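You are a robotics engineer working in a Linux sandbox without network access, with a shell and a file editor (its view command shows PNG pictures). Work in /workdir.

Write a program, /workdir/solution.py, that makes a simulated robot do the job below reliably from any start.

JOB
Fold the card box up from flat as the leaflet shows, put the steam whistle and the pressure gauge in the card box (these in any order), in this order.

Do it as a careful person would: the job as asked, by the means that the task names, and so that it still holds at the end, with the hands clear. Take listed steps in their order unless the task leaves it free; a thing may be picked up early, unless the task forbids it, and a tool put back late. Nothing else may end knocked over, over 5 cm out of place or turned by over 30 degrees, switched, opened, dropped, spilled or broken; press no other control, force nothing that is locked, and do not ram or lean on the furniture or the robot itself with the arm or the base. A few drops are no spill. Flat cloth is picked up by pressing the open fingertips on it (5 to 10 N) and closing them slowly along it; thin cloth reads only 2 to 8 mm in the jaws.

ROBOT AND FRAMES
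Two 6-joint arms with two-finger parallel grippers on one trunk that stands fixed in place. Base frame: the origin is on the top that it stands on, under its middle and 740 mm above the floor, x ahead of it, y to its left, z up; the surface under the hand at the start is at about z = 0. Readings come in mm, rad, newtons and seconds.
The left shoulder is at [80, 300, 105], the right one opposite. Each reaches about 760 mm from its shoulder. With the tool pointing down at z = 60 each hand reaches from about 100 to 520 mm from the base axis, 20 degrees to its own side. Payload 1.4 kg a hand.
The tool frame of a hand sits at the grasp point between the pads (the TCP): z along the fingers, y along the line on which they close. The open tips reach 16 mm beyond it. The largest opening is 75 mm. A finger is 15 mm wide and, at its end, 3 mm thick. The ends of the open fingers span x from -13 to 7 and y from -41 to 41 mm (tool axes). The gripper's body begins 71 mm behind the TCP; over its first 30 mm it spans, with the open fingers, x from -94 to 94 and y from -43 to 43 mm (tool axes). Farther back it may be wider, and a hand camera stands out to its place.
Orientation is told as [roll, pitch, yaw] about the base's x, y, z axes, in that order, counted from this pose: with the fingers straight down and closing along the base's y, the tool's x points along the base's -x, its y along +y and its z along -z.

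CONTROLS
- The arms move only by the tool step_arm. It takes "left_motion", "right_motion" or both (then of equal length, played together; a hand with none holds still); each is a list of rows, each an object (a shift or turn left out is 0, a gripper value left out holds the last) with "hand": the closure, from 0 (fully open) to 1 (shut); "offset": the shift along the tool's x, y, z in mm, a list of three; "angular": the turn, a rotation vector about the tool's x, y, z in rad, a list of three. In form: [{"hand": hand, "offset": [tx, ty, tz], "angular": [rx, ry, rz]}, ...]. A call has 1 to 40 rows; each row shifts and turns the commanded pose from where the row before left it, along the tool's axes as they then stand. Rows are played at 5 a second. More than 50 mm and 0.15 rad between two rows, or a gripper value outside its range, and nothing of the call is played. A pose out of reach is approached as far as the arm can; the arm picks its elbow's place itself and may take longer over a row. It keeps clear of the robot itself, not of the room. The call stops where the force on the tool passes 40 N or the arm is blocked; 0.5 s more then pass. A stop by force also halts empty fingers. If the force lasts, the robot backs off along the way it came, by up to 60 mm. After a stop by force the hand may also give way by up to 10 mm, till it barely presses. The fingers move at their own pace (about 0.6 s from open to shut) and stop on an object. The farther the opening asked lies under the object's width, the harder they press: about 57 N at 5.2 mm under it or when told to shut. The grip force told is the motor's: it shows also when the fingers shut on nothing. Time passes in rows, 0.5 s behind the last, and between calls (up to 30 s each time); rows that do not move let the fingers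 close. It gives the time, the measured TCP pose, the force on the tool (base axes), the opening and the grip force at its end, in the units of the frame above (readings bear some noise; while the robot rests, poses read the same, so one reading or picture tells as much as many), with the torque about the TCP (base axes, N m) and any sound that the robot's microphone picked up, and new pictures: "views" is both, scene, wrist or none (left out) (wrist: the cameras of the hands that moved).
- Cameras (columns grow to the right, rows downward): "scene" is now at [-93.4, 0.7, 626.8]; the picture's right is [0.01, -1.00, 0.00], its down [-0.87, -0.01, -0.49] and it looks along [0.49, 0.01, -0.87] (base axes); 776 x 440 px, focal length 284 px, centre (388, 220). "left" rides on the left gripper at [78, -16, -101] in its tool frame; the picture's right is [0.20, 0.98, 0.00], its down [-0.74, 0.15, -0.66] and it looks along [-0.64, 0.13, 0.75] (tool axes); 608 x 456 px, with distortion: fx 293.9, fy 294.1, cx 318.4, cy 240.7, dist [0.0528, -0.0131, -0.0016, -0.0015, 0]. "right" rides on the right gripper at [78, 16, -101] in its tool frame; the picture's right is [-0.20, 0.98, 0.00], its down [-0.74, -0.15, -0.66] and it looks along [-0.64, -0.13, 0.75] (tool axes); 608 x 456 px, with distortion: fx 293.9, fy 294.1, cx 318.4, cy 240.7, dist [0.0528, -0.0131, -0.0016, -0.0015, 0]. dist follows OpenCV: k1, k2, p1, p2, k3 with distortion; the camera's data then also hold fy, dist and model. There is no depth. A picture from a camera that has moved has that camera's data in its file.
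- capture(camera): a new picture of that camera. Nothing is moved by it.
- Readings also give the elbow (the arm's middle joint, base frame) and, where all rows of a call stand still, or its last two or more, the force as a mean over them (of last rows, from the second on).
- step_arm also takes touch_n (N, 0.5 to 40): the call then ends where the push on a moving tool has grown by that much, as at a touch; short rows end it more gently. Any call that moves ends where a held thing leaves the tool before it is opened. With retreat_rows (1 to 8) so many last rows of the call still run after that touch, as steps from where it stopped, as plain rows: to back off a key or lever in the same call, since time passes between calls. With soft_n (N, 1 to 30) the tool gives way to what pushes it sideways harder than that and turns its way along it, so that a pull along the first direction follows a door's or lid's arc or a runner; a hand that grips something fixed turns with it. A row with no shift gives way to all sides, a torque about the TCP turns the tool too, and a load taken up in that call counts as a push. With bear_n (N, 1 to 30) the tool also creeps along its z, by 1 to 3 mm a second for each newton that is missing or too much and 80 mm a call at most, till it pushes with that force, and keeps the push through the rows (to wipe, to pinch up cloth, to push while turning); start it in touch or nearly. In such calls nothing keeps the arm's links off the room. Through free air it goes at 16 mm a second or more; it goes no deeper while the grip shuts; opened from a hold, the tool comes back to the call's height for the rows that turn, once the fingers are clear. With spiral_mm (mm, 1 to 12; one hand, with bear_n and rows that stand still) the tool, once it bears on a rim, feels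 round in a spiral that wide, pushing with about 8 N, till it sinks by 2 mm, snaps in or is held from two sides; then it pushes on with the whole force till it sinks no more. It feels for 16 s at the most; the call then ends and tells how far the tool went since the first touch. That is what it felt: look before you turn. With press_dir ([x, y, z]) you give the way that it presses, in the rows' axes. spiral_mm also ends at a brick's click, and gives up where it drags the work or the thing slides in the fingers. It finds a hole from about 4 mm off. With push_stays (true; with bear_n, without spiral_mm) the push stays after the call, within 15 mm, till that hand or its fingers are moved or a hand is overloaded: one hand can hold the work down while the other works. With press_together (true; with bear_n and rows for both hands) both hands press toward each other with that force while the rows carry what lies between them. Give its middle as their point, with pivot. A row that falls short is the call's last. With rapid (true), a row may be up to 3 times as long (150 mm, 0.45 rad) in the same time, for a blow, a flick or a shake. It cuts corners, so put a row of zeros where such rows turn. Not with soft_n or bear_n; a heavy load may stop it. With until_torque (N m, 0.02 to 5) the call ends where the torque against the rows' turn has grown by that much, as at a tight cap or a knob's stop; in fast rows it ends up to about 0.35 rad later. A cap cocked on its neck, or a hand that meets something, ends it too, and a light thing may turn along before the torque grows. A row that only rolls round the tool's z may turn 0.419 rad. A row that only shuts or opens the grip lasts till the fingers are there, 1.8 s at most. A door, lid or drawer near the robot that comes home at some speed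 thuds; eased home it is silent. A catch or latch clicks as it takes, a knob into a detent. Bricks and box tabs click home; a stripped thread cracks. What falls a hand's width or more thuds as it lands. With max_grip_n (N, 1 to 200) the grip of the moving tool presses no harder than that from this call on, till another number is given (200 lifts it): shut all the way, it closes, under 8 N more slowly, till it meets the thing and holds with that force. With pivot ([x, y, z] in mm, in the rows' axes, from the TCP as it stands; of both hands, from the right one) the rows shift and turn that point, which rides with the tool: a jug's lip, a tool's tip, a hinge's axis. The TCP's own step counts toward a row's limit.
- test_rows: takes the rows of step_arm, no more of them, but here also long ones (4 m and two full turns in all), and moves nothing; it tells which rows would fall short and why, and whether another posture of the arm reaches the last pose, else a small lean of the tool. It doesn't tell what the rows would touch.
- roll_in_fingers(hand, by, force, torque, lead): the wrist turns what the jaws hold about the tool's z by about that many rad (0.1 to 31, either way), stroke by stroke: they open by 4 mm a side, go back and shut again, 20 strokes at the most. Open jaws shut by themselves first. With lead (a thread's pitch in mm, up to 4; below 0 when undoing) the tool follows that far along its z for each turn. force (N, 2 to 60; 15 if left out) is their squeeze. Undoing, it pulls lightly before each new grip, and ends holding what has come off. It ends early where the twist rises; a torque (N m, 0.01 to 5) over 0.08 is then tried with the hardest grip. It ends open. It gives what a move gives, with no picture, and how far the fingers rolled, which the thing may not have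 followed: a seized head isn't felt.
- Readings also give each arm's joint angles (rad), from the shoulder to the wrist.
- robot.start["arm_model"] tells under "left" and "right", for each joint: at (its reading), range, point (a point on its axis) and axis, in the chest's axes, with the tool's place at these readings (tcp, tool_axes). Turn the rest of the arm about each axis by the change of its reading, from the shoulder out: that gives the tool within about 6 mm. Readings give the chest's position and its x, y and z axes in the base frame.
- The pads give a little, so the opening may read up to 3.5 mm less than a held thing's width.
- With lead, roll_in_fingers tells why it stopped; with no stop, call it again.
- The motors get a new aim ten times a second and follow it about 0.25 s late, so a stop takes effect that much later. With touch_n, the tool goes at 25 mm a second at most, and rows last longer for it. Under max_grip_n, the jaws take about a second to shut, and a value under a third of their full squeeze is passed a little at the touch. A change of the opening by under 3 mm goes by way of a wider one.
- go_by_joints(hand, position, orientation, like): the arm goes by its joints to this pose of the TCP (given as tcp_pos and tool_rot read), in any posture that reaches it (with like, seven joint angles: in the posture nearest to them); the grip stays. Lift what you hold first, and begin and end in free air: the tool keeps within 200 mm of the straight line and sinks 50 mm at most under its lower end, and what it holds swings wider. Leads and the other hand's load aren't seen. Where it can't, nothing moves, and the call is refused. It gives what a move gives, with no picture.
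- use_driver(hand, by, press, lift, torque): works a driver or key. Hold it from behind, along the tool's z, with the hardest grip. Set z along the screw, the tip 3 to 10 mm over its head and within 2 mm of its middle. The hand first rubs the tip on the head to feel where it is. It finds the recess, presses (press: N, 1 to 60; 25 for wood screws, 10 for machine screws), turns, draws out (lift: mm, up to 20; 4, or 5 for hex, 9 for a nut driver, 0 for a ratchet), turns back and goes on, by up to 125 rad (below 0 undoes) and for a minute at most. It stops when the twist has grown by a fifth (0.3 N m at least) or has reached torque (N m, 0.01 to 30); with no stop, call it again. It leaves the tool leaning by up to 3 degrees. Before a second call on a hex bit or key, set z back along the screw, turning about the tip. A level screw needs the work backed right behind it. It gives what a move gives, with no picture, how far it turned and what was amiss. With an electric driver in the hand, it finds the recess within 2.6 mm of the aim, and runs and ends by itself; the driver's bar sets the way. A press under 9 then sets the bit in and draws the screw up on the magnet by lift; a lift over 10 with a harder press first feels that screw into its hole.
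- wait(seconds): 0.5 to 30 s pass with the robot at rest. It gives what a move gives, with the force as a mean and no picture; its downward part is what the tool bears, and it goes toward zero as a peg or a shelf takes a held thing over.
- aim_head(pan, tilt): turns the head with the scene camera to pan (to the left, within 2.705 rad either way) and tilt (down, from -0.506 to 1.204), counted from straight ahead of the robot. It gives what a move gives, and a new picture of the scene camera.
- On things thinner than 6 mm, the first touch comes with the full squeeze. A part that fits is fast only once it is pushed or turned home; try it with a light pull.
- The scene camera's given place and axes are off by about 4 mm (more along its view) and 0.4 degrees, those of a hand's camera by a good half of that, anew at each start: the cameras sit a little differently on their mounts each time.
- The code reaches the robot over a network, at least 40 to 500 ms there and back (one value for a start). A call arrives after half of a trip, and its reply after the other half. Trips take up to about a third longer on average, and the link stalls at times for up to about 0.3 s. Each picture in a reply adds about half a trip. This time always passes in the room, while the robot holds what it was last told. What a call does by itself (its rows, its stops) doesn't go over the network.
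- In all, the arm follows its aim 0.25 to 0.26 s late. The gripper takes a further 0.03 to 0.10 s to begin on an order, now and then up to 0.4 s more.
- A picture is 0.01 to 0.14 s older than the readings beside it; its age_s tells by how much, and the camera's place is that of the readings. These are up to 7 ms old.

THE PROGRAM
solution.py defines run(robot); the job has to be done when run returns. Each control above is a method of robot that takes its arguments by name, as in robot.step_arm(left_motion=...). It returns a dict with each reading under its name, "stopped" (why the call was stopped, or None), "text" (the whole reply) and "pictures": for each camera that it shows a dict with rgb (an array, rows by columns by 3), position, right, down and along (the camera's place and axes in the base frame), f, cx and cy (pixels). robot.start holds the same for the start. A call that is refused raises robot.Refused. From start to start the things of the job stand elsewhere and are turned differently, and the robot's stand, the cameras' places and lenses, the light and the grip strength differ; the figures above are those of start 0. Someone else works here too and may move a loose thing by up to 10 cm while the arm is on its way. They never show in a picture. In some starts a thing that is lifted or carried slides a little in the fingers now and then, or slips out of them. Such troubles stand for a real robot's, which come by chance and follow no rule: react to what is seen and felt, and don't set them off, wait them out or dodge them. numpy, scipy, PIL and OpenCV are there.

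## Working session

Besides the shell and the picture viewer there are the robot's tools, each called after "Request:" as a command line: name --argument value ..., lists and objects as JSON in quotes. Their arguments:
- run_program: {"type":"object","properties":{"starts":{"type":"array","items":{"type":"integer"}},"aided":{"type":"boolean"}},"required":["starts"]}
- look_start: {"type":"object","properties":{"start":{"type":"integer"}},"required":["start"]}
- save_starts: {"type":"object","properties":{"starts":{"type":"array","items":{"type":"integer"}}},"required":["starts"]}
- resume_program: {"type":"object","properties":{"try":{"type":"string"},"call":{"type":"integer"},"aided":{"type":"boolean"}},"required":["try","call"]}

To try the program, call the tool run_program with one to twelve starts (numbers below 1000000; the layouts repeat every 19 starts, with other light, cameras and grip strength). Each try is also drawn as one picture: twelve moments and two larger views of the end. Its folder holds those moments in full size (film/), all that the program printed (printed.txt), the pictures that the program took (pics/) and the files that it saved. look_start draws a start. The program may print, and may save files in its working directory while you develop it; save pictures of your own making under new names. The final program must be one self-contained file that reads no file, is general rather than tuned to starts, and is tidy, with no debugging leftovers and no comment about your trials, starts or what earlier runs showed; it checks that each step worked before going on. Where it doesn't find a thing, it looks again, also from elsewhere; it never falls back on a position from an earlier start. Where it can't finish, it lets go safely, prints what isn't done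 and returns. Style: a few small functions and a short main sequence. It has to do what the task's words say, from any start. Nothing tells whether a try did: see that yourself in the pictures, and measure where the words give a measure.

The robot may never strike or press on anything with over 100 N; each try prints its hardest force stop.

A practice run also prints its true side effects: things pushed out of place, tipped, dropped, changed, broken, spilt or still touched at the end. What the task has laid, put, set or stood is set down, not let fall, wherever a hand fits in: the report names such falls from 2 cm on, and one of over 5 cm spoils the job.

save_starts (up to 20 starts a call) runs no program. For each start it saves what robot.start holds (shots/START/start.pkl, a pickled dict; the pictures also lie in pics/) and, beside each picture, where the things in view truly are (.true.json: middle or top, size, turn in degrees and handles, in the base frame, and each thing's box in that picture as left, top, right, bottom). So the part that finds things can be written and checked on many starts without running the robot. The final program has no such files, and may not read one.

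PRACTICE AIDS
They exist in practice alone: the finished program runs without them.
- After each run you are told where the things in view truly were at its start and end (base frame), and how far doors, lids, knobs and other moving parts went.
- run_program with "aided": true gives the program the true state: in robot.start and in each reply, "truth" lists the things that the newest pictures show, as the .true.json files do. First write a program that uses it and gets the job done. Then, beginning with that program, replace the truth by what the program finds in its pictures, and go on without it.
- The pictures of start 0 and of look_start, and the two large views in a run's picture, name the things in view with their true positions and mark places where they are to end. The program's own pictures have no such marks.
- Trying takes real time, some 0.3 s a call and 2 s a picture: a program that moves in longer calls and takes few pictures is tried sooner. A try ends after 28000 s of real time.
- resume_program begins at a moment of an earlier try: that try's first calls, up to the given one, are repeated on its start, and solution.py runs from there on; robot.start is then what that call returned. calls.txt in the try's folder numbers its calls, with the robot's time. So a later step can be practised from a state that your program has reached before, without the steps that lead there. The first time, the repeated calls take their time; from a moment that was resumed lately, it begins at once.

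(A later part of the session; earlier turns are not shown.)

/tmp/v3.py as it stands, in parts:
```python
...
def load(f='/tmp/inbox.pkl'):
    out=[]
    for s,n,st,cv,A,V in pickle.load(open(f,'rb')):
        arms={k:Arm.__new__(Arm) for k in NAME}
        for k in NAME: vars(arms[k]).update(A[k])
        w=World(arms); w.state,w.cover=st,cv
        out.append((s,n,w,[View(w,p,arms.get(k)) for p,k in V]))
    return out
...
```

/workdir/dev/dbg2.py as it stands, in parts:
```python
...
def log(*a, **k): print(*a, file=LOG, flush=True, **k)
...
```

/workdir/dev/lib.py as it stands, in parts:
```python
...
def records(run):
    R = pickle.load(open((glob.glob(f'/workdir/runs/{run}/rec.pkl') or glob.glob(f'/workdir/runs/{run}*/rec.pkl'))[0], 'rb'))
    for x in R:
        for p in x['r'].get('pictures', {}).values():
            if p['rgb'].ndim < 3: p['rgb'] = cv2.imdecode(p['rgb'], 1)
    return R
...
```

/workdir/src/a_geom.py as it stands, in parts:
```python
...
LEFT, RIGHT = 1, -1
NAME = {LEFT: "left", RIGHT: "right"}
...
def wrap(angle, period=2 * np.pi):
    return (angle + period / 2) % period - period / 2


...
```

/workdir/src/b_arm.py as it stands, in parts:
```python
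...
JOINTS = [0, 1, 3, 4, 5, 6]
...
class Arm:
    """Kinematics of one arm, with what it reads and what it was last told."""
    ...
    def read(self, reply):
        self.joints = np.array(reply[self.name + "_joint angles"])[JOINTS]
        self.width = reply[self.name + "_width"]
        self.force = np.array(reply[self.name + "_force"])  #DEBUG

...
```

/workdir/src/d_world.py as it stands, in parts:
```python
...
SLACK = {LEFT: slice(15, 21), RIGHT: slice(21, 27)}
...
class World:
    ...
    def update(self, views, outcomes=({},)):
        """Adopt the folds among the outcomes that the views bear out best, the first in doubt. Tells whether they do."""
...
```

```bash
cd /workdir; cat /tmp/w12.py; cat > /tmp/x1.py <<'E'
import sys; sys.path.insert(0,'/workdir/dev')
from lib import *
R=records(sys.argv[1]); a,b=int(sys.argv[2]),int(sys.argv[3])
for x in R:
    if a<=x['n']<=b:
        s=x['state']; bx=x['true'][1]; t=f"{x['n']} {x['name'][:7]:7s} est {s[0]:.0f},{s[1]:.0f},{np.degrees(s[2]):.1f}"
        if bx: t+=f" true {bx['centre'][0]:.0f},{bx['centre'][1]:.0f},{bx['yaw']:.1f}"
        if x['name']!='capture':
            for k in (LEFT,RIGHT):
                arm=Arm.__new__(Arm); vars(arm).update(x['arms'][k]); j=np.array(x['r'][arm.name+'_joint angles'])[JOINTS]
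                tip=arm.tip(j+s[SLACK[k]])[0]; m=arm.tip(arm.meant+s[SLACK[k]])[0]
                t+=f" | {tip.round()} e{(tip-m).round()} F{np.round(x['r'][arm.name+'_force'])}"
        else: t+=' '+str(list(x['r']['pictures']))+f" slackL {np.degrees(s[15:21]).round(1)} R {np.degrees(s[21:27]).round(1)} H {s[27:30].round(1)} {np.degrees(s[30:]).round(2)}"
        print(t)
E
python3 /tmp/x1.py 051_start61 66 135
```

```text
exec(open('/workdir/dev/lib.py').read())
import sys
R=pickle.load(open(f'/workdir/runs/{sys.argv[1]}/rec.pkl','rb'))
for x in R[int(sys.argv[2])-1:int(sys.argv[3])]:
    if 'left_joint angles' not in x['r'] or x['name']=='capture': continue
    s=f"{x['n']} "; b=x['true'][1]
    for k in NAME:
        arm=Arm.__new__(Arm); vars(arm).update(x['arms'][k]); j=np.array(x['r'][NAME[k]+'_joint angles'])[JOINTS]+x['state'][SLACK[k]]; tip,tool=arm.tip(j)
        s+=f" | {tip.round()} m{arm.tip(arm.meant+x['state'][SLACK[k]])[0].round()} F{np.round(x['r'][NAME[k]+'_force'])}"
    print(s.replace('.',''),b and (b['centre'],b['yaw']),(x['r']['stopped'] or '')[15:130])
66 capture est 262,0,20.2 true 273,-12,-55.0 ['scene'] slackL [-3.5  1.5 -0.5  3.1 -1.8 -3.1] R [ 2.5 -3.4  3.3 -5.9  0.9  0.3] H [ 2.2 -0.3 13.7] [-0.13 -0.1  -1.08]
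67 step_ar est 277,-9,35.8 true 273,-12,-55.0 | [243.  83.  81.] e[-0.  0. -2.] F[ 0. -2.  0.] | [ 299. -106.   83.] e[-2. -2. -0.] F[-2. -0.  0.]
68 capture est 277,-9,35.8 true 273,-12,-55.0 ['left'] slackL [-3.1  1.5 -0.6  3.  -1.9 -2.5] R [ 3.8 -2.8  2.1 -5.4  1.2  1. ] H [ 2.4 -0.9 14.1] [-0.12 -0.19 -1.22]
69 capture est 277,-9,35.8 true 273,-12,-55.0 ['right'] slackL [-3.1  1.5 -0.6  3.  -1.9 -2.5] R [ 3.8 -2.8  2.1 -5.4  1.2  1. ] H [ 2.4 -0.9 14.1] [-0.12 -0.19 -1.22]
70 capture est 277,-9,35.8 true 273,-12,-55.0 ['scene'] slackL [-3.1  1.5 -0.6  3.  -1.9 -2.5] R [ 3.8 -2.8  2.1 -5.4  1.2  1. ] H [ 2.4 -0.9 14.1] [-0.12 -0.19 -1.22]
71 step_ar est 278,-8,36.1 true 273,-12,-55.0 | [243.  85.  18.] e[-0.  1. -0.] F[0. 1. 0.] | [ 301. -103.   17.] e[-1. -0. -1.] F[ 0. -1.  1.]
72 capture est 278,-8,36.1 true 273,-12,-55.0 ['left'] slackL [-3.6  1.2 -0.1  3.  -1.8 -2.8] R [ 3.  -2.8  2.4 -5.7  0.9  0.2] H [ 2.8 -1.1 14.4] [-0.12 -0.29 -1.44]
73 capture est 278,-8,36.1 true 273,-12,-55.0 ['right'] slackL [-3.6  1.2 -0.1  3.  -1.8 -2.8] R [ 3.  -2.8  2.4 -5.7  0.9  0.2] H [ 2.8 -1.1 14.4] [-0.12 -0.29 -1.44]
74 step_ar est 278,-8,36.1 true 273,-12,-55.0 | [241.  86.   5.] e[-2.  1.  2.] F[ 1. -0. 10.] | [ 301. -104.    5.] e[-1. -2.  2.] F[-1. -0. 13.]
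75 step_ar est 262,0,1.7 true 273,-12,-55.0 | [253.  94.   3.] e[-33.  -1.   0.] F[-6. -1. 11.] | [247. -94.   4.] e[19. -2.  1.] F[3. 0. 4.]
76 step_ar est 262,0,1.7 true 269,-11,-61.0 | [263.  97.   2.] e[-45.   0.  -1.] F[-6.  0. 12.] | [229. -91.   3.] e[15. -1.  0.] F[ 3. -0.  4.]
77 step_ar est 262,0,1.7 true 270,-11,-66.0 | [277.  98.   2.] e[-52.   1.  -1.] F[-7. -1. 12.] | [222. -89.   3.] e[13.  1.  0.] F[ 2. -0.  3.]
78 step_ar est 262,0,1.7 true 274,-12,-69.0 | [289.  98.   2.] e[-55.   2.  -1.] F[-7.  0. 11.] | [219. -91.   3.] e[11.  2.  0.] F[1. 2. 3.]
79 step_ar est 262,0,1.7 true 278,-13,-72.0 | [290.  99.   1.] e[-58.   4.  -2.] F[-7. -0. 11.] | [219. -92.   3.] e[ 8.  1. -0.] F[-1.  0.  5.]
80 step_ar est 262,0,1.7 true 278,-13,-72.0 | [285.  97.  80.] e[-1.  2. -3.] F[ 0.  0. -1.] | [230. -91.  82.] e[ 1.  2. -1.] F[-0. -2. -1.]
81 capture est 262,0,1.7 true 279,-13,-72.0 ['left'] slackL [-3.9  1.3 -0.3  3.  -1.9 -2.9] R [ 2.6 -2.8  2.5 -5.8  0.7 -0.1] H [ 2.8 -1.2 14.4] [-0.11 -0.3  -1.46]
82 capture est 262,0,1.7 true 279,-13,-72.0 ['right'] slackL [-3.9  1.3 -0.3  3.  -1.9 -2.9] R [ 2.6 -2.8  2.5 -5.8  0.7 -0.1] H [ 2.8 -1.2 14.4] [-0.11 -0.3  -1.46]
83 capture est 262,0,1.7 true 279,-13,-72.0 ['scene'] slackL [-3.9  1.3 -0.3  3.  -1.9 -2.9] R [ 2.6 -2.8  2.5 -5.8  0.7 -0.1] H [ 2.8 -1.2 14.4] [-0.11 -0.3  -1.46]
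84 step_ar est 284,-7,19.9 true 279,-13,-72.0 | [255.  87.  82.] e[-0.  0. -1.] F[ 1. -0.  1.] | [ 288. -105.   82.] e[-1.  1. -1.] F[-1. -1. -0.]
85 capture est 284,-7,19.9 true 279,-13,-72.0 ['left'] slackL [-3.6  1.3 -0.4  3.  -2.  -2.5] R [ 3.7 -2.4  1.6 -5.4  1.   0.7] H [ 2.8 -1.8 14.8] [-0.11 -0.36 -1.56]
86 capture est 284,-7,19.9 true 279,-13,-72.0 ['right'] slackL [-3.6  1.3 -0.4  3.  -2.  -2.5] R [ 3.7 -2.4  1.6 -5.4  1.   0.7] H [ 2.8 -1.8 14.8] [-0.11 -0.36 -1.56]
87 capture est 284,-7,19.9 true 279,-13,-72.0 ['scene'] slackL [-3.6  1.3 -0.4  3.  -2.  -2.5] R [ 3.7 -2.4  1.6 -5.4  1.   0.7] H [ 2.8 -1.8 14.8] [-0.11 -0.36 -1.56]
88 step_ar est 284,-7,20.0 true 279,-13,-72.0 | [256.  86.  17.] e[ 1. -1. -1.] F[0. 0. 1.] | [ 288. -103.   20.] e[-2.  2.  2.] F[0. 0. 1.]
89 capture est 284,-7,20.0 true 279,-13,-72.0 ['left'] slackL [-4.   1.1 -0.   3.  -1.9 -2.7] R [ 3.2 -2.3  1.7 -5.6  0.9  0. ] H [ 2.8 -2.1 14.8] [-0.12 -0.42 -1.69]
90 capture est 284,-7,20.0 true 279,-13,-72.0 ['right'] slackL [-4.   1.1 -0.   3.  -1.9 -2.7] R [ 3.2 -2.3  1.7 -5.6  0.9  0. ] H [ 2.8 -2.1 14.8] [-0.12 -0.42 -1.69]
91 step_ar est 284,-6,20.0 true 279,-13,-72.0 | [254.  89.   5.] e[-2.  1.  2.] F[ 1.  1. 12.] | [ 289. -106.    5.] e[-1. -1.  2.] F[-1. -0. 10.]
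92 step_ar est 262,0,0.2 true 279,-13,-72.0 | [256.  92.   5.] e[-11.  -7.   2.] F[-4. -0.  9.] | [257. -97.   5.] e[24. -2.  2.] F[ 4. -1.  6.]
93 step_ar est 262,0,0.2 true 277,-12,-73.0 | [260.  97.   5.] e[-19. -10.   2.] F[-3. -2.  7.] | [231. -90.   5.] e[19.  2.  2.] F[3. 1. 4.]
94 step_ar est 262,0,0.2 true 273,-10,-77.0 | [267. 103.   5.] e[-24. -10.   2.] F[-4. -2.  7.] | [223. -92.   4.] e[15.  3.  1.] F[2. 2. 2.]
95 step_ar est 262,0,0.2 true 274,-9,-77.0 | [269. 105.   4.] e[-27.  -9.   1.] F[-4. -2.  8.] | [224. -92.   4.] e[12.  4.  1.] F[1. 0. 4.]
96 step_ar est 262,0,0.2 true 274,-9,-77.0 | [269. 105.   4.] e[-30.  -7.   1.] F[-5. -2. 10.] | [224. -92.   4.] e[9. 6. 1.] F[0. 1. 3.]
97 step_ar est 262,0,0.2 true 274,-9,-77.0 | [268. 100.  79.] e[ 1.  2. -4.] F[ 0.  0. -1.] | [233. -95.  84.] e[-1. -0.  1.] F[1. 1. 0.]
98 capture est 262,0,0.2 true 274,-9,-77.0 ['left'] slackL [-4.1  1.1 -0.3  3.1 -1.9 -2.9] R [ 2.9 -2.4  1.9 -5.7  0.8 -0.1] H [ 2.7 -2.2 14.9] [-0.12 -0.42 -1.7 ]
99 capture est 262,0,0.2 true 274,-9,-77.0 ['right'] slackL [-4.1  1.1 -0.3  3.1 -1.9 -2.9] R [ 2.9 -2.4  1.9 -5.7  0.8 -0.1] H [ 2.7 -2.2 14.9] [-0.12 -0.42 -1.7 ]
100 capture est 262,0,0.2 true 274,-9,-77.0 ['scene'] slackL [-4.1  1.1 -0.3  3.1 -1.9 -2.9] R [ 2.9 -2.4  1.9 -5.7  0.8 -0.1] H [ 2.7 -2.2 14.9] [-0.12 -0.42 -1.7 ]
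101 step_ar est 279,-3,14.5 true 274,-9,-77.0 | [261.  93.  82.] e[ 1.  0. -1.] F[ 1. -0. -1.] | [ 283. -104.   83.] e[-2. -2. -0.] F[-1. -0. -1.]
102 capture est 279,-3,14.5 true 274,-9,-77.0 ['left'] slackL [-4.   1.2 -0.2  3.  -1.9 -2.7] R [ 3.6 -2.   1.3 -5.3  1.   0.5] H [ 2.7 -2.6 15. ] [-0.12 -0.45 -1.75]
103 capture est 279,-3,14.5 true 274,-9,-77.0 ['right'] slackL [-4.   1.2 -0.2  3.  -1.9 -2.7] R [ 3.6 -2.   1.3 -5.3  1.   0.5] H [ 2.7 -2.6 15. ] [-0.12 -0.45 -1.75]
104 capture est 279,-3,14.5 true 274,-9,-77.0 ['scene'] slackL [-4.   1.2 -0.2  3.  -1.9 -2.7] R [ 3.6 -2.   1.3 -5.3  1.   0.5] H [ 2.7 -2.6 15. ] [-0.12 -0.45 -1.75]
105 step_ar est 280,-3,14.6 true 274,-9,-77.0 | [260.  93.  17.] e[ 0. -1. -1.] F[-0.  0.  1.] | [ 283. -103.   18.] e[-2. -2.  0.] F[-0. -0.  1.]
106 capture est 280,-3,14.6 true 274,-9,-77.0 ['left'] slackL [-4.1  1.1 -0.1  3.1 -2.  -2.8] R [ 3.2 -2.   1.4 -5.4  0.8 -0.1] H [ 2.8 -3.1 15.2] [-0.13 -0.48 -1.83]
107 capture est 280,-3,14.6 true 274,-9,-77.0 ['right'] slackL [-4.1  1.1 -0.1  3.1 -2.  -2.8] R [ 3.2 -2.   1.4 -5.4  0.8 -0.1] H [ 2.8 -3.1 15.2] [-0.13 -0.48 -1.83]
108 step_ar est 280,-3,14.6 true 274,-9,-77.0 | [260.  93.   4.] e[-0. -1.  1.] F[-1.  1. 13.] | [ 285. -103.    6.] e[-0. -2.  3.] F[-2. -2. 10.]
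109 step_ar est 262,0,0.1 true 274,-9,-77.0 | [260.  95.   4.] e[-7. -4.  1.] F[-2. -1.  9.] | [262. -99.   5.] e[20. -3.  2.] F[ 3. -0.  4.]
110 step_ar est 262,0,0.1 true 273,-9,-78.0 | [261.  97.   3.] e[-16.  -7.   0.] F[-4. -1.  8.] | [239. -94.   5.] e[19. -0.  2.] F[ 3. -1.  3.]
111 step_ar est 262,0,0.1 true 271,-9,-79.0 | [264.  98.   3.] e[-24. -11.   0.] F[-4. -2.  8.] | [233. -94.   4.] e[16.  2.  1.] F[3. 0. 4.]
112 step_ar est 262,0,0.1 true 271,-8,-80.0 | [268. 102.   3.] e[-29. -11.   0.] F[-4. -3.  8.] | [232. -95.   4.] e[12.  2.  1.] F[1. 1. 3.]
113 step_ar est 262,0,0.1 true 271,-8,-80.0 | [269. 103.   3.] e[-33. -10.   0.] F[-6. -2.  9.] | [232. -94.   5.] e[9. 4. 2.] F[-0. -0.  5.]
114 step_ar est 262,0,0.1 true 271,-8,-80.0 | [266.  99.  80.] e[-1.  0. -3.] F[-0.  1. -2.] | [240. -95.  83.] e[-2.  1. -0.] F[-0.  1. -0.]
115 capture est 262,0,0.1 true 271,-8,-80.0 ['left'] slackL [-4.3  1.3 -0.3  3.  -2.  -2.9] R [ 3.  -2.1  1.6 -5.5  0.7 -0.3] H [ 2.8 -3.2 15.2] [-0.13 -0.48 -1.83]
116 capture est 262,0,0.1 true 271,-8,-80.0 ['right'] slackL [-4.3  1.3 -0.3  3.  -2.  -2.9] R [ 3.  -2.1  1.6 -5.5  0.7 -0.3] H [ 2.8 -3.2 15.2] [-0.13 -0.48 -1.83]
117 capture est 262,0,0.1 true 271,-8,-80.0 ['scene'] slackL [-4.3  1.3 -0.3  3.  -2.  -2.9] R [ 3.  -2.1  1.6 -5.5  0.7 -0.3] H [ 2.8 -3.2 15.2] [-0.13 -0.48 -1.83]
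118 step_ar est 278,-1,12.1 true 271,-8,-80.0 | [262.  95.  82.] e[-0. -0. -1.] F[ 0. -0.  0.] | [282. -99.  83.] e[-1.  0. -0.] F[-1. -0. -0.]
119 capture est 278,-1,12.1 true 271,-8,-80.0 ['left'] slackL [-4.2  1.1 -0.1  2.9 -2.  -2.8] R [ 3.6 -1.8  1.1 -5.4  0.9  0.2] H [ 2.8 -3.5 15.3] [-0.14 -0.5  -1.86]
120 capture est 278,-1,12.1 true 271,-8,-80.0 ['right'] slackL [-4.2  1.1 -0.1  2.9 -2.  -2.8] R [ 3.6 -1.8  1.1 -5.4  0.9  0.2] H [ 2.8 -3.5 15.3] [-0.14 -0.5  -1.86]
121 capture est 278,-1,12.1 true 271,-8,-80.0 ['scene'] slackL [-4.2  1.1 -0.1  2.9 -2.  -2.8] R [ 3.6 -1.8  1.1 -5.4  0.9  0.2] H [ 2.8 -3.5 15.3] [-0.14 -0.5  -1.86]
122 step_ar est 278,-1,12.2 true 271,-8,-80.0 | [262.  95.  17.] e[-0. -0. -1.] F[ 0. -1.  2.] | [281. -99.  17.] e[-2. -0. -1.] F[ 1. -1. -0.]
123 capture est 278,-1,12.2 true 271,-8,-80.0 ['left'] slackL [-4.2  1.2 -0.1  2.9 -1.9 -2.8] R [ 3.2 -1.8  1.2 -5.4  0.8 -0.1] H [ 2.9 -3.9 15.5] [-0.14 -0.52 -1.9 ]
124 capture est 278,-1,12.2 true 271,-8,-80.0 ['right'] slackL [-4.2  1.2 -0.1  2.9 -1.9 -2.8] R [ 3.2 -1.8  1.2 -5.4  0.8 -0.1] H [ 2.9 -3.9 15.5] [-0.14 -0.52 -1.9 ]
125 step_ar est 278,-1,12.2 true 271,-8,-80.0 | [260.  96.   4.] e[-1.  0.  1.] F[-1. -0. 11.] | [ 282. -101.    6.] e[-1. -2.  3.] F[-0. -1. 13.]
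126 step_ar est 262,0,0.1 true 271,-8,-80.0 | [262.  97.   4.] e[-4. -1.  1.] F[-2.  0. 10.] | [267. -98.   5.] e[21. -1.  2.] F[ 3. -0.  5.]
127 step_ar est 262,0,0.1 true 271,-8,-80.0 | [263.  98.   5.] e[-11.  -3.   2.] F[-3.  0. 10.] | [243. -95.   5.] e[19.  1.  2.] F[ 4. -0.  3.]
128 step_ar est 262,0,0.1 true 270,-8,-81.0 | [263.  98.   4.] e[-19.  -5.   1.] F[-4. -1. 10.] | [236. -95.   5.] e[17.  2.  2.] F[3. 0. 2.]
129 step_ar est 262,0,0.1 true 269,-8,-81.0 | [267.  97.  81.] e[ 1. -1. -2.] F[-0. -0. -2.] | [244. -95.  82.] e[-2.  2. -1.] F[ 0.  0. -0.]
130 capture est 262,0,0.1 true 269,-8,-81.0 ['left'] slackL [-4.3  1.2 -0.3  3.2 -1.9 -2.9] R [ 2.9 -1.9  1.4 -5.5  0.8 -0.4] H [ 2.8 -3.9 15.4] [-0.14 -0.52 -1.91]
131 capture est 262,0,0.1 true 269,-8,-81.0 ['right'] slackL [-4.3  1.2 -0.3  3.2 -1.9 -2.9] R [ 2.9 -1.9  1.4 -5.5  0.8 -0.4] H [ 2.8 -3.9 15.4] [-0.14 -0.52 -1.91]
132 capture est 262,0,0.1 true 269,-8,-81.0 ['scene'] slackL [-4.3  1.2 -0.3  3.2 -1.9 -2.9] R [ 2.9 -1.9  1.4 -5.5  0.8 -0.4] H [ 2.8 -3.9 15.4] [-0.14 -0.52 -1.91]
133 step_ar est 276,-1,11.0 true 269,-8,-81.0 | [301. 292. 107.] e[ 1.  2. -3.] F[-1. -0.  0.] | [244. -91.  84.] e[-2.  3. -0.] F[ 0.  1. -1.]
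134 step_ar est 276,-1,11.0 true 269,-8,-81.0 | [301. 292. 107.] e[ 1.  2. -3.] F[-1.  0. -1.] | [ 300. -289.  111.] e[0. 1. 1.] F[-1.  0. -0.]
135 step_ar est 276,-1,11.0 true 269,-8,-81.0 | [301. 292. 108.] e[ 1.  2. -2.] F[-0. -0. -1.] | [ 300. -289.  111.] e[0. 1. 1.] F[-1.  1.  0.]
```

View /workdir/runs/051_start61/film.png

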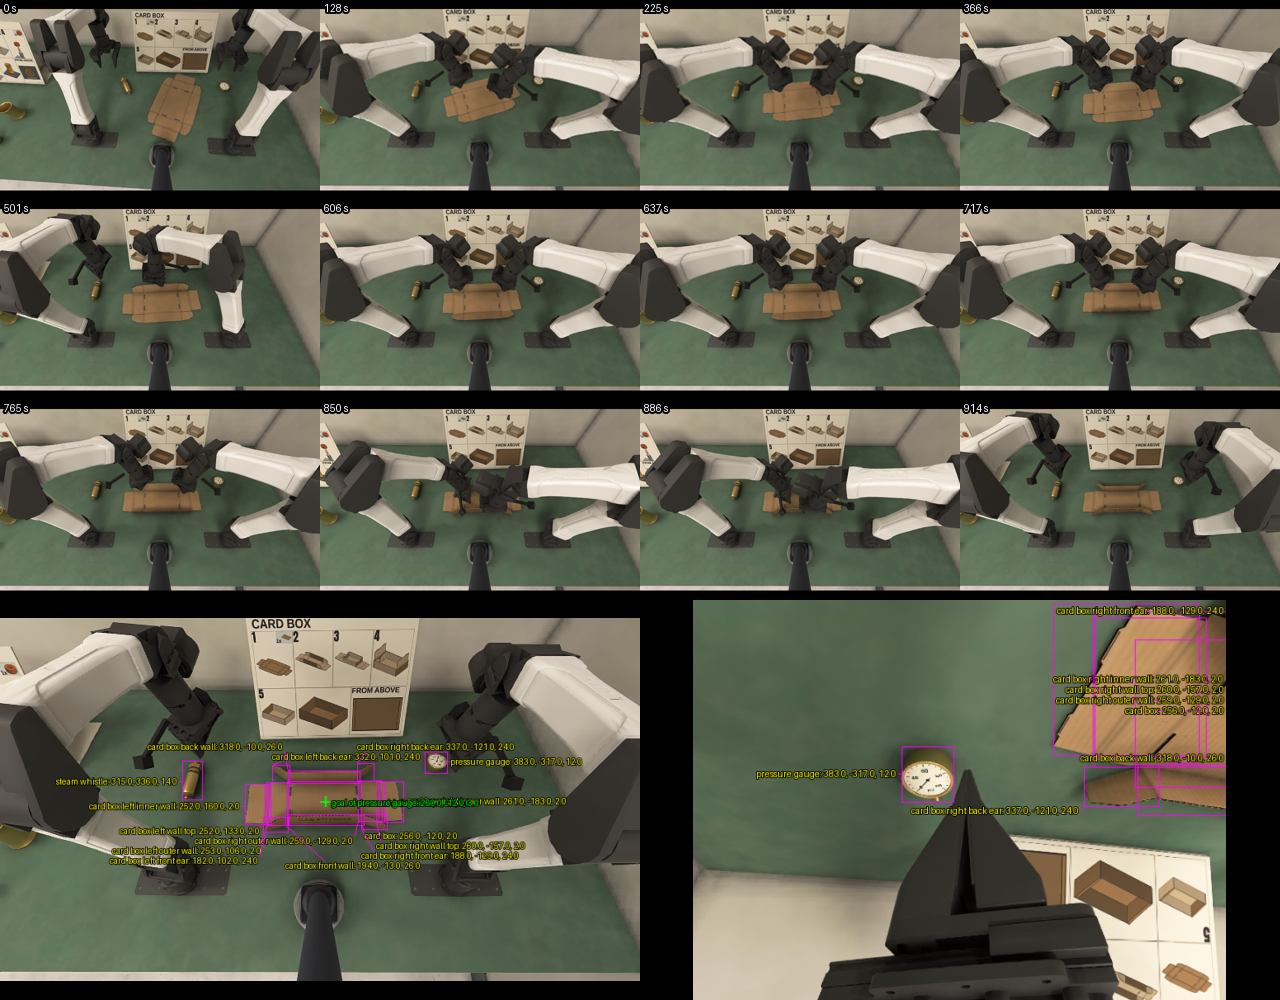

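```bash
cd /workdir; cat > /tmp/x2.py <<'E'
import sys; sys.path.insert(0,'/workdir/dev')
from lib import *
R=records(sys.argv[1]); a,b=int(sys.argv[2]),int(sys.argv[3])
for x in R:
    if a<=x['n']<=b and x['name']!='capture':
        s=x['state']; t=f"{x['n']}"
        for k in (LEFT,RIGHT):
            arm=Arm.__new__(Arm); vars(arm).update(x['arms'][k]); j=np.array(x['r'][arm.name+'_joint angles'])[JOINTS]
            tip=arm.tip(j+s[SLACK[k]])[0]; m=arm.tip(arm.meant+s[SLACK[k]])[0]
            t+=f" | {tip.round()} e{(tip-m).round()} F{np.round(x['r'][arm.name+'_force'])}"
            if k==RIGHT: t+=f" j{np.degrees(j).round()} aim-j{np.degrees(arm.aim-j).round(1)} lead{np.degrees(arm.aim-arm.meant).round(1)}"
        print(t.replace('. ',' ').replace('.]',']'), [k for k in x['r'] if 'reach' in k or 'clear' in k])
print(np.degrees(arm.range).round().T, np.degrees(s[15:27]).round(1))
E
python3 /tmp/x2.py 051_start61 632 650; grep -n laid runs/051_start6[2]/log.txt | cut -c1-40;  python3 /tmp/x2.py 051_start62 196 204; ls runs/051_start61/film
```

```text
632 | [242  61  -4] e[-13   6  -7] F[ 0  0 23] | [179 -62  78] e[1 5 0] F[-0  0  0] j[ 74 -11 123  54 104 -20] aim-j[ 0.3 -0.9  0.8  0.7  0.7  0.5] lead[ 0.2 -0.6  0.5 -0.3  0.5  0.4] []
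634 | [242  62  -4] e[-13   6  -7] F[ 1  1 22] | [178 -67  27] e[-1  0 -1] F[-1  0  0] j[ 73  -8 133  43 104 -21] aim-j[-0.5 -0   1  -0.7 -0.6 -0.8] lead[-0.2  0.6  0.5 -0.3 -0.5 -0.4] []
635 | [242  62  -4] e[-14   7  -7] F[ 0  0 22] | [235 -56  33] e[6 8 1] F[-6 -0  2] j[ 51   5 116  53  83 -37] aim-j[-1.2  1  -0.2 -3.7  3  -1.9] lead[-1   1.2 -0.6 -5.3  3.5 -1.8] []
636 | [242  62  -4] e[-14   7  -7] F[ 1  0 21] | [240 -55  29] e[ 8 13  2] F[-7  0  9] j[ 50   5 117  51  82 -38] aim-j[-1.5  1.3  1.8 -6.4  5.2 -2.7] lead[-1.3  1.9  0.8 -8.7  5.1 -2.4] []
637 | [242  62  -4] e[-14   7  -7] F[ 1 -1 19] | [241 -55  26] e[ 9 18  3] F[-9  2 13] j[ 50   4 119  49  82 -39] aim-j[-2.1  1.5  2.3 -7.6  6.4 -3 ] lead[ -1.5   1.7   1.5 -11    6.2  -2.9] []
638 | [242  62  -4] e[-14   7  -7] F[ 2  0 23] | [243 -55  26] e[ 9 23  8] F[-11   0  24] j[ 49   3 120  47  81 -40] aim-j[-2.2  3.8  3.4 -8.5  7.6 -3.3] lead[ -1.5   3.1   2.6 -12.6   6.6  -3.3] []
639 | [243  61  -4] e[-13   6  -7] F[ 0 -0 22] | [191 -67  85] e[ 2 -1  2] F[-0 -1 -1] j[ 67 -10 120  57  99 -25] aim-j[ 0.1 -0.3 -0.4  0.1 -0.4  0.4] lead[ 0.2 -0.6 -0.5  0.3  0.5  0.4] []
642 | [243  61  -4] e[-13   6  -7] F[ 0  0 22] | [189 -68  83] e[ 1 -1  1] F[1 2 0] j[ 68 -10 121  57  99 -25] aim-j[ 0.4 -0.4  0.5 -0.5  0.1  0.2] lead[ 0.2 -0.6  0.5 -0.3  0.5  0.4] []
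644 | [243  61  -4] e[-13   6  -7] F[ 1  1 22] | [188 -68  31] e[-0 -1 -1] F[ 0  0 -1] j[ 68  -8 131  44  99 -24] aim-j[-0.1  0.9  0.1 -0  -0  -0.3] lead[ 0.1  0.6  0.5 -0.3  0.5  0.3] []
645 | [243  61  -4] e[-13   6  -7] F[ 1  0 22] | [240 -56  31] e[ 9  8 -0] F[-7 -1  2] j[ 51   5 116  52  82 -38] aim-j[-1   0.7 -0.3 -3.2  2.8 -1.7] lead[-1   1.2 -0.6 -5.4  3.5 -1.8] []
646 | [243  61  -4] e[-13   6  -7] F[ 1  1 22] | [243 -55  28] e[11 13  1] F[-6  1  7] j[ 50   5 118  50  82 -39] aim-j[-1.4  0.9  1.2 -5.5  4.6 -2.2] lead[-1.3  1.2  0.8 -8.9  5.1 -2.5] []
647 | [243  61  -4] e[-13   6  -7] F[ 1 -0 21] | [244 -55  27] e[12 18  5] F[-9  1 14] j[ 50   4 119  48  81 -40] aim-j[-1.6  1.9  2  -7.1  6.5 -2.6] lead[ -1.4   1.7   1.4 -11.2   6.3  -3 ] []
648 | [243  61  -4] e[-13   6  -7] F[ 2 -1 22] | [244 -55  27] e[12 23  9] F[-10  -0  25] j[ 49   3 121  46  81 -40] aim-j[-2   4.2  3  -8   7.4 -3 ] lead[ -1.5   3.1   2.6 -12.8   6.7  -3.3] []
649 | [242  61  -4] e[-13   6  -7] F[ 1  0 22] | [192 -68  82] e[ 1 -1 -0] F[ 0 -1 -1] j[ 66 -10 121  57  97 -27] aim-j[ 0.7 -0.5 -0.7  0.3  0.8  1.1] lead[ 0.2 -0.6 -0.5  0.3  0.5  0.4] []
[[-148.  -88.    2.  -88.    2. -118.]
 [ 173.  118.  175.   88.  178.  118.]] [-5.1  0.6  0.4  2.9 -1.9 -2.9  4.1  0.1 -0.2 -5.1  0.9 -0.4]
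24:[laid] 351s #192 | r (21,-65,11) e(-1
26:[laid] 372s #202 | r (-29,-66,13) e(-
196 | [238  61  -4] e[-7  8 -7] F[ 0 -1 22] | [168 -70  78] e[-0 -1 -1] F[-0  1  0] j[ 80 -12 124  50 106 -18] aim-j[ 0.3 -0.5  0.4 -0.5  0.6  0.2] lead[ 0.2 -0.6  0.5 -0.3  0.5  0.4] []
198 | [238  61  -4] e[-6  8 -7] F[ 0 -1 22] | [168 -70  26] e[-0 -2 -2] F[-0 -1  0] j[ 80  -9 133  37 106 -17] aim-j[ 0.2  0.4  0.2 -0.2  0.4  0.2] lead[ 0.2  0.6  0.5 -0.3  0.5  0.4] []
199 | [238  61  -4] e[-6  7 -7] F[ 0 -0 23] | [219 -68  28] e[ 1 -3 -4] F[-5 -1  4] j[ 58   3 118  47  85 -34] aim-j[-1   1.2 -1.1 -3.2  3.4 -1.6] lead[-1.1  1.3 -0.4 -3.7  3.8 -1.7] []
200 | [239  61  -4] e[-6  7 -7] F[ 1  1 22] | [222 -68  24] e[-2 -5 -3] F[-7 -1  9] j[ 57   5 117  47  84 -35] aim-j[-1.5  2.1 -0.3 -6.3  5.2 -2.5] lead[-1.5  2.2  0.2 -5.9  5.4 -2.2] []
201 | [239  61  -4] e[-6  7 -7] F[ 1  0 23] | [225 -68  20] e[-4 -7 -2] F[-9 -1 16] j[ 57   5 117  47  84 -35] aim-j[-1.8  3.6  0.3 -7.6  6.2 -3 ] lead[-1.8  3.4  1  -6.8  6.5 -2.6] []
202 | [239  61  -4] e[-6  7 -7] F[ 1  0 21] | [228 -69  13] e[ -5 -10  -5] F[-10  -0  22] j[ 56   8 117  47  84 -36] aim-j[-1.8  4.5  2  -8.2  6.4 -3 ] lead[-1.9  5.2  2.4 -6.7  6.8 -2.7] []
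203 | [238  61  -3] e[-6  7 -6] F[ 0 -0 22] | [179 -68  81] e[ 0  0 -1] F[ 1 -0 -0] j[ 75 -10 120  51 101 -21] aim-j[ 0.2 -0.6 -0.9  0.7  0.3  0.3] lead[ 0.2 -0.6 -0.5  0.3  0.5  0.4] []
[[-148.  -88.    2.  -88.    2. -118.]
 [ 173.  118.  175.   88.  178.  118.]] [-1.   1.  -0.5  0.9 -0.7  0.5 -1.4  0.1  1.   1.2 -1.4 -1.9]
00_0s.png
01_128s.png
02_225s.png
03_366s.png
04_501s.png
05_606s.png
06_637s.png
07_717s.png
08_765s.png
09_850s.png
10_886s.png
11_914s.png
```

```bash
cd /workdir; cat > /tmp/x3.py <<'E'
import sys, re; sys.path.insert(0,'/workdir/dev')
from lib import *
for d in sorted(sum((glob.glob(f'/workdir/runs/{r}_start*') for r in sys.argv[1:]), [])):
    R=pickle.load(open(d+'/rec.pkl','rb')); ends=[int(m) for m in re.findall(r'free slid\] \d+s #(\d+)', open(d+'/log.txt').read())]
    print(d[-11:], 'slack', np.degrees(R[-1]['state'][15:27]).round(1), 'head', R[-1]['state'][27:30].round(), np.degrees(R[-1]['state'][30:]).round(1))
    for e in ends[:5]:
        i=e-1
        while R[i]['name']=='capture': i-=1
        last=i
        while R[i]['name']!='capture': i-=1
        a,b=R[i+1],R[e-1]; s0,s1=a['state'],R[i+2]['state']; t0,t1=a['true'][1],b['true'][1]
        if not t0 or not t1: continue
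        F=[np.round(R[i+2]['r'][NAME[k]+'_force']) for k in (LEFT,RIGHT)]; G=[np.round(R[last-1]['r'][NAME[k]+'_force']) for k in (LEFT,RIGHT)]
        print('   want', (s1[:2]-s0[:2]).round(), f"{np.degrees(s1[2]-s0[2]):.0f}", 'got', (np.array(t1['centre'])-t0['centre'])[:2].round(), f"{wrap(t1['yaw']-t0['yaw'],180):.0f}", 'n', last-i-3, *F, *G)
E
python3 /tmp/x3.py 051 049 | sed 's/\. / /g; s/\.\]/]/g'
```

```text
049_start39 slack [ 0.3  0.3  0.3  1.8  2.1 -1   0.6  0.7  0.1  1.3  0.7  0.7] head [ 3  6 -9] [ 0.1  0.1 -0.4]
   want [-113   93] 22 got [-92  84] 15 n 3 [ 4 -2  5] [ 3 -2  9] [3 0 8] [ 4 -4 10]
   want [-16   9] 7 got [-11   9] 5 n 4 [ 2 -1  4] [ 0 -3 11] [-0  2  7] [ 3 -8 11]
   want [ 5 -5] 6 got [ 3 -3] 2 n 4 [2 1 8] [-3  1  6] [ 1  6 15] [-8 -0 11]
   want [ 2 -2] 4 got [0 1] 1 n 4 [ 3 -0  8] [-2 -0  8] [-0  7 15] [-8 -0  9]
   want [  3 -26] 3 got [  2 -21] 1 n 4 [ 0  6 12] [0 4 3] [-0 11 20] [-1 -1  8]
049_start45 slack [ 1.3  0.7 -1  -0.7  2.1  1.3 -0.5  0.7 -0.4  1.3  1.3 -1.1] head [-3 -3 -8] [-0.3  0.1  0.7]
   want [ -44 -145] -30 got [ -24 -126] -23 n 4 [-1  7 17] [2 3 4] [ 0 12 19] [ 2 -3 12]
   want [-17 -20] -7 got [-14 -17] -7 n 4 [-0  3 11] [2 3 4] [ 0  9 15] [ 3 -3  8]
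   want [11  1] -2 got [13  2] -1 n 4 [-4  1 10] [-3 -0 10] [-6  3 14] [-6 -2 13]
049_start48 slack [ 1.4  0.9 -0.1  2.1  1.6  3.4 -0.5  0.2  0.8  3.9  0.7 -3.4] head [ 3 10 -5] [-0.2  0.2  0.3]
   want [-2 46] 13 got [ 0 37] 7 n 4 [ 3 -3  4] [-2 -5 15] [-0  0  9] [ -4 -10  12]
   want [ 0 10] 6 got [0 7] 3 n 4 [ 2 -3  5] [-2 -4 14] [ 2 -2  4] [-6 -7 14]
049_start49 slack [ 1.6  0.7 -0.9 -0.5  4.5 -0.3  0.7 -0.1  0.6 -1.1  2.5  4.4] head [ 0 -4 -5] [ 0  -0.2  0.4]
   want [102  22] 2 got [97 20] 2 n 4 [-5 -2  9] [-7 -2 14] [-5  3 11] [-7 -5 13]
   want [24  3] -1 got [26  3] -1 n 4 [-5 -1 11] [-5 -0 12] [-5  2 13] [-6 -1 14]
049_start52 slack [-2.4  0.6  0.3 -0.4 -2.2  2.7  1.7 -0.5  0.4 -4.2  1.7 -1.2] head [  6 -11   5] [ 0.1 -0.1 -1 ]
   want [  2 -85] -34 got [ 12 -74] -22 n 4 [-3  8 21] [1 1 2] [-4 10 19] [-2 -7 15]
   want [-14  -8] -13 got [-5 -4] -4 n 4 [-3  2 10] [3 1 2] [-6  6 18] [ 1 -0  4]
   want [-10  -5] -10 got [-3 -2] -2 n 4 [-3  2 12] [2 0 3] [-6  4 17] [ 0 -1  5]
   want [-9 -3] -8 got [-2 -2] -2 n 4 [-3  1 10] [ 4 -0  4] [-6  3 16] [0 1 4]
   want [-6 -1] -6 got [-2  0] -1 n 4 [-3  1 10] [ 4 -0  5] [-6  4 14] [ 0 -2  7]
049_start53 slack [-0.9  0.7  0.3  4.6 -0.4  3.3  1.8 -1   1.7  0.7  3.3 -0.5] head [ 6  9 -3] [ 0.1 -0.3 -1.1]
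   want [16 -5] -17 got [15 -8] -12 n 4 [-6  1 14] [3 2 5] [-6  5 11] [-0 -3  9]
   want [3 3] -5 got [1 2] -3 n 4 [-2 -0  9] [ 0 -1  8] [-7  1 14] [ 5 -2  7]
   want [23  5] -4 got [21  4] -4 n 4 [-5  0 11] [-3 -1 13] [-6  3 12] [-7 -4 16]
049_start54 slack [ 1.2  0.2  0.2 -0.1  1.6 -2.2 -1.4 -0.4  1.2  2.4 -0.9  4.3] head [-0  2 -6] [0.3 1.2 0.8]
   want [  27 -143] 11 got [  21 -125] 8 n 4 [-0  8 17] [-0  4  6] [ 2 13 20] [-2 -1 12]
   want [ 20 -10] 4 got [15 -8] 5 n 4 [-4  2 14] [-5  1  9] [-6  4 19] [-7 -0 12]
049_start55 slack [-0.2  0   0.3 -0   0.1  1.4  0.3 -0.2  0.8 -0.8  1.3 -1 ] head [ 3 -2  3] [ 0  -0.1 -0.2]
   want [-134   71] 18 got [-117   67] 12 n 4 [ 3 -2  3] [ 3 -1  8] [-2  3 10] [ 5 -0  6]
   want [-17   4] 6 got [-9  4] 3 n 3 [ 3 -1  4] [ 1 -1 12] [2 1 7] [ 5 -2  5]
051_start57 slack [-1.5  0.7 -0.7  0.2  1.8 -0.4  2.1 -0.3  0.3 -4.7  0.3 -0.7] head [ 0 -6  0] [ 0.1 -0.5 -1.1]
   want [-30  51] -17 got [-25  49] -13 n 2 [ 1 -2  6] [ 3 -2  5] [ 1 -3  5] [ 4 -1  7]
   want [ 7 -3] -8 got [ 2 -1] -1 n 1 [-6  2 13] [1 2 7] [-7  2 14] [1 3 5]
   want [ 6 -2] -7 got [ 1 -1] 0 n 1 [-4  3 12] [2 1 6] [-6  3 14] [2 2 4]
   want [ 6 -2] -7 got [ 6 -4] -5 n 4 [-4  2 13] [2 0 8] [-8  3 14] [ 1 -1  4]
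051_start58 slack [ 1   1.4 -0.5  1.8  2.2 -1   0.6 -0.2  1.2  0.7  1   2.4] head [  0   4 -11] [-0.1 -0.3 -0.4]
   want [-112   99] 22 got [-94  90] 15 n 3 [ 2 -1  5] [ 3 -2 10] [2 1 8] [ 5 -4  9]
   want [-14   7] 7 got [-9  7] 5 n 3 [ 2 -2  4] [-0 -3  9] [ 3 -2  4] [ 0 -6 12]
   want [14  6] 0 got [14  7] -1 n 3 [-3  0  7] [-3 -2 12] [-4 -0 10] [-6 -3 14]
051_start59 slack [-0.2  0.8  0.3  3.3  1.1  0.2 -0.6 -0.1  1   4  -2.6 -1.9] head [-2 13 -8] [-0.5  0.4  0.6]
   want [-73 108] -21 got [-57  85] -14 n 3 [ 1 -2  6] [ 3 -3  9] [ 0 -5  6] [ 3 -0  9]
   want [-7 23] -6 got [-5 21] -5 n 2 [ 1 -3  5] [ 4 -3 10] [-1 -3  7] [ 2 -3  8]
051_start60 slack [ 0  -0.2  1.3  0.4  1.2 -2.1 -0.2  0.7  0.7  1  -2.5  1.6] head [-6  2 -1] [-0.2  0   0.3]
   want [-36  -8] -21 got [-28  -9] -16 n 2 [-0 -1  7] [4 0 4] [-0  1  7] [4 1 4]
   want [-6  0] -5 got [-1  0] -1 n 3 [-2  0  9] [ 3 -0  8] [-3  1 10] [4 1 4]
   want [-5  0] -4 got [ 0 -1] 0 n 3 [-2  0  9] [3 0 7] [-3  2 12] [ 4 -0  6]
   want [-5 -0] -4 got [-1  0] 0 n 3 [-3  0 10] [2 0 8] [-4  2 12] [3 1 4]
   want [17  3] -3 got [2 1] 0 n 1 [-4  1 11] [-2 -1 11] [-6  0 12] [-5 -2 13]
051_start61 slack [-5.1  0.6  0.4  2.9 -1.9 -2.9  4   0.2 -0.4 -5   0.7 -0.4] head [ 4 -7 16] [-0.3 -1  -2.7]
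   want [-4 59] -34 got [ 3 46] -18 n 4 [-5 -2  8] [ 3 -2  6] [-8  1 10] [1 1 4]
   want [-9 11] -34 got [5 2] -19 n 4 [-6 -1 12] [3 1 4] [-8  2 12] [2 1 3]
   want [-16   8] -34 got [ 6 -1] -17 n 4 [-6 -1 11] [3 0 4] [-7 -0 11] [-1  0  5]
   want [-22   6] -20 got [-5  4] -5 n 4 [-4 -0  9] [ 4 -1  6] [-5 -2 10] [0 1 3]
   want [-18   3] -14 got [-3  1] -3 n 4 [-2 -1  9] [ 3 -0  4] [-6 -2  9] [-0 -0  5]
051_start62 slack [-0.6  0.2 -0.1  1   0.3  1.4 -2.6  1.7 -2.1  3.2 -2.2 -3 ] head [ 1  2 -8] [-0.2  0.3 -0.4]
   want [-60 -90] -28 got [-41 -77] -19 n 4 [-1  5 13] [2 2 5] [ 2 12 16] [ 2 -2  8]
   want [-17 -11] -10 got [-10  -9] -6 n 3 [-2  4 10] [4 2 5] [-0  7 14] [1 1 5]
   want [9 1] -5 got [1 0] 0 n 2 [-4  1 12] [-2  0 12] [-8  1 14] [-4 -2 11]
   want [8 1] -4 got [0 1] 0 n 1 [-2  1 11] [-2 -2 12] [-6  0 12] [-2 -2 11]
051_start63 slack [ 0.7  0.4 -0.1  1  -0.1 -1.8  0.5 -0.7  1.6  1.6  1.3  2.3] head [-0  3 -6] [-0.4  0.5  0.7]
   want [-11 -28] -12 got [ -7 -23] -8 n 3 [-2  4 14] [3 2 4] [-3  8 18] [0 1 7]
   want [15  4] -4 got [15  4] -4 n 4 [-5  0 10] [-2 -1 10] [-8  2 12] [-5 -3 14]
051_start64 slack [ 1.4  1  -0.9 -0.8  2.3  0.4 -0.9  0.8 -0   1   1.3 -1.1] head [ 2 -1 -1] [-0.2  0.4  0.2]
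   want [ -42 -151] -30 got [ -22 -131] -19 n 4 [-1  7 17] [3 3 5] [ 2 13 19] [ 1 -1 10]
   want [-20 -17] -10 got [-12 -14] -7 n 3 [-1  4 11] [3 2 3] [ 0  8 15] [ 2 -1  5]
   want [16  8] -3 got [14  7] -4 n 4 [-3 -1  7] [-4 -1 10] [-6 -1 10] [-7 -4 14]
051_start65 slack [ 1   1.2 -0.9 -0   1.4 -1.6  0.2  0.1  0.6  0.1 -0.7 -5.1] head [-0 -0  1] [-0.1 -0.1  0.6]
   want [12 45] 13 got [ 8 32] 7 n 4 [ 0 -2  4] [-4 -6 16] [-1 -0 10] [ -7 -10  15]
   want [ 4 13] 6 got [1 5] 2 n 4 [ 1 -3  6] [-3 -3 13] [0 0 6] [-8 -7 16]
051_start66 slack [ 0.4  0.9 -0.2  1.2  1.7 -1.5  0.7  0.7  0.2  1.5 -0.4 -3.5] head [-0  2 -4] [0.1 0  0.3]
   want [-31  24] -2 got [-28  24] -1 n 3 [ 2 -2  3] [ 4 -1  7] [ 2 -0  8] [ 5 -2  9]
051_start67 slack [ 2   0.9 -0.1  1.9  2.2  3.2 -0.8 -0   1.5  3.2  0.2 -2.4] head [-1  9 -6] [-0.1  0.5  0.4]
   want [-2 48] 13 got [ 0 32] 6 n 4 [ 2 -3  4] [-2 -5 14] [ 1 -0  8] [-3 -8 12]
   want [-0 17] 7 got [0 8] 3 n 4 [ 2 -2  4] [-2 -5 12] [0 0 8] [-5 -8 14]
   want [1 8] 4 got [-1  1] 0 n 1 [ 1 -3  6] [-2 -3 12] [ 2 -2  4] [-4 -3 13]
   want [11 18] 6 got [ 7 10] 3 n 4 [ 0 -3  6] [-3 -5 14] [ 0 -0  8] [-7 -8 15]
051_start68 slack [ 0.7  1.2 -1  -0.6  3.5 -1   0.1  0.7 -0.3 -0.6  2.3  3.4] head [ 1 -2  9] [-0.2 -0.1  0.1]
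   want [106  20] 3 got [100  18] 1 n 4 [-5 -2 10] [-6 -2 15] [-4  1 11] [-8 -2 13]
```

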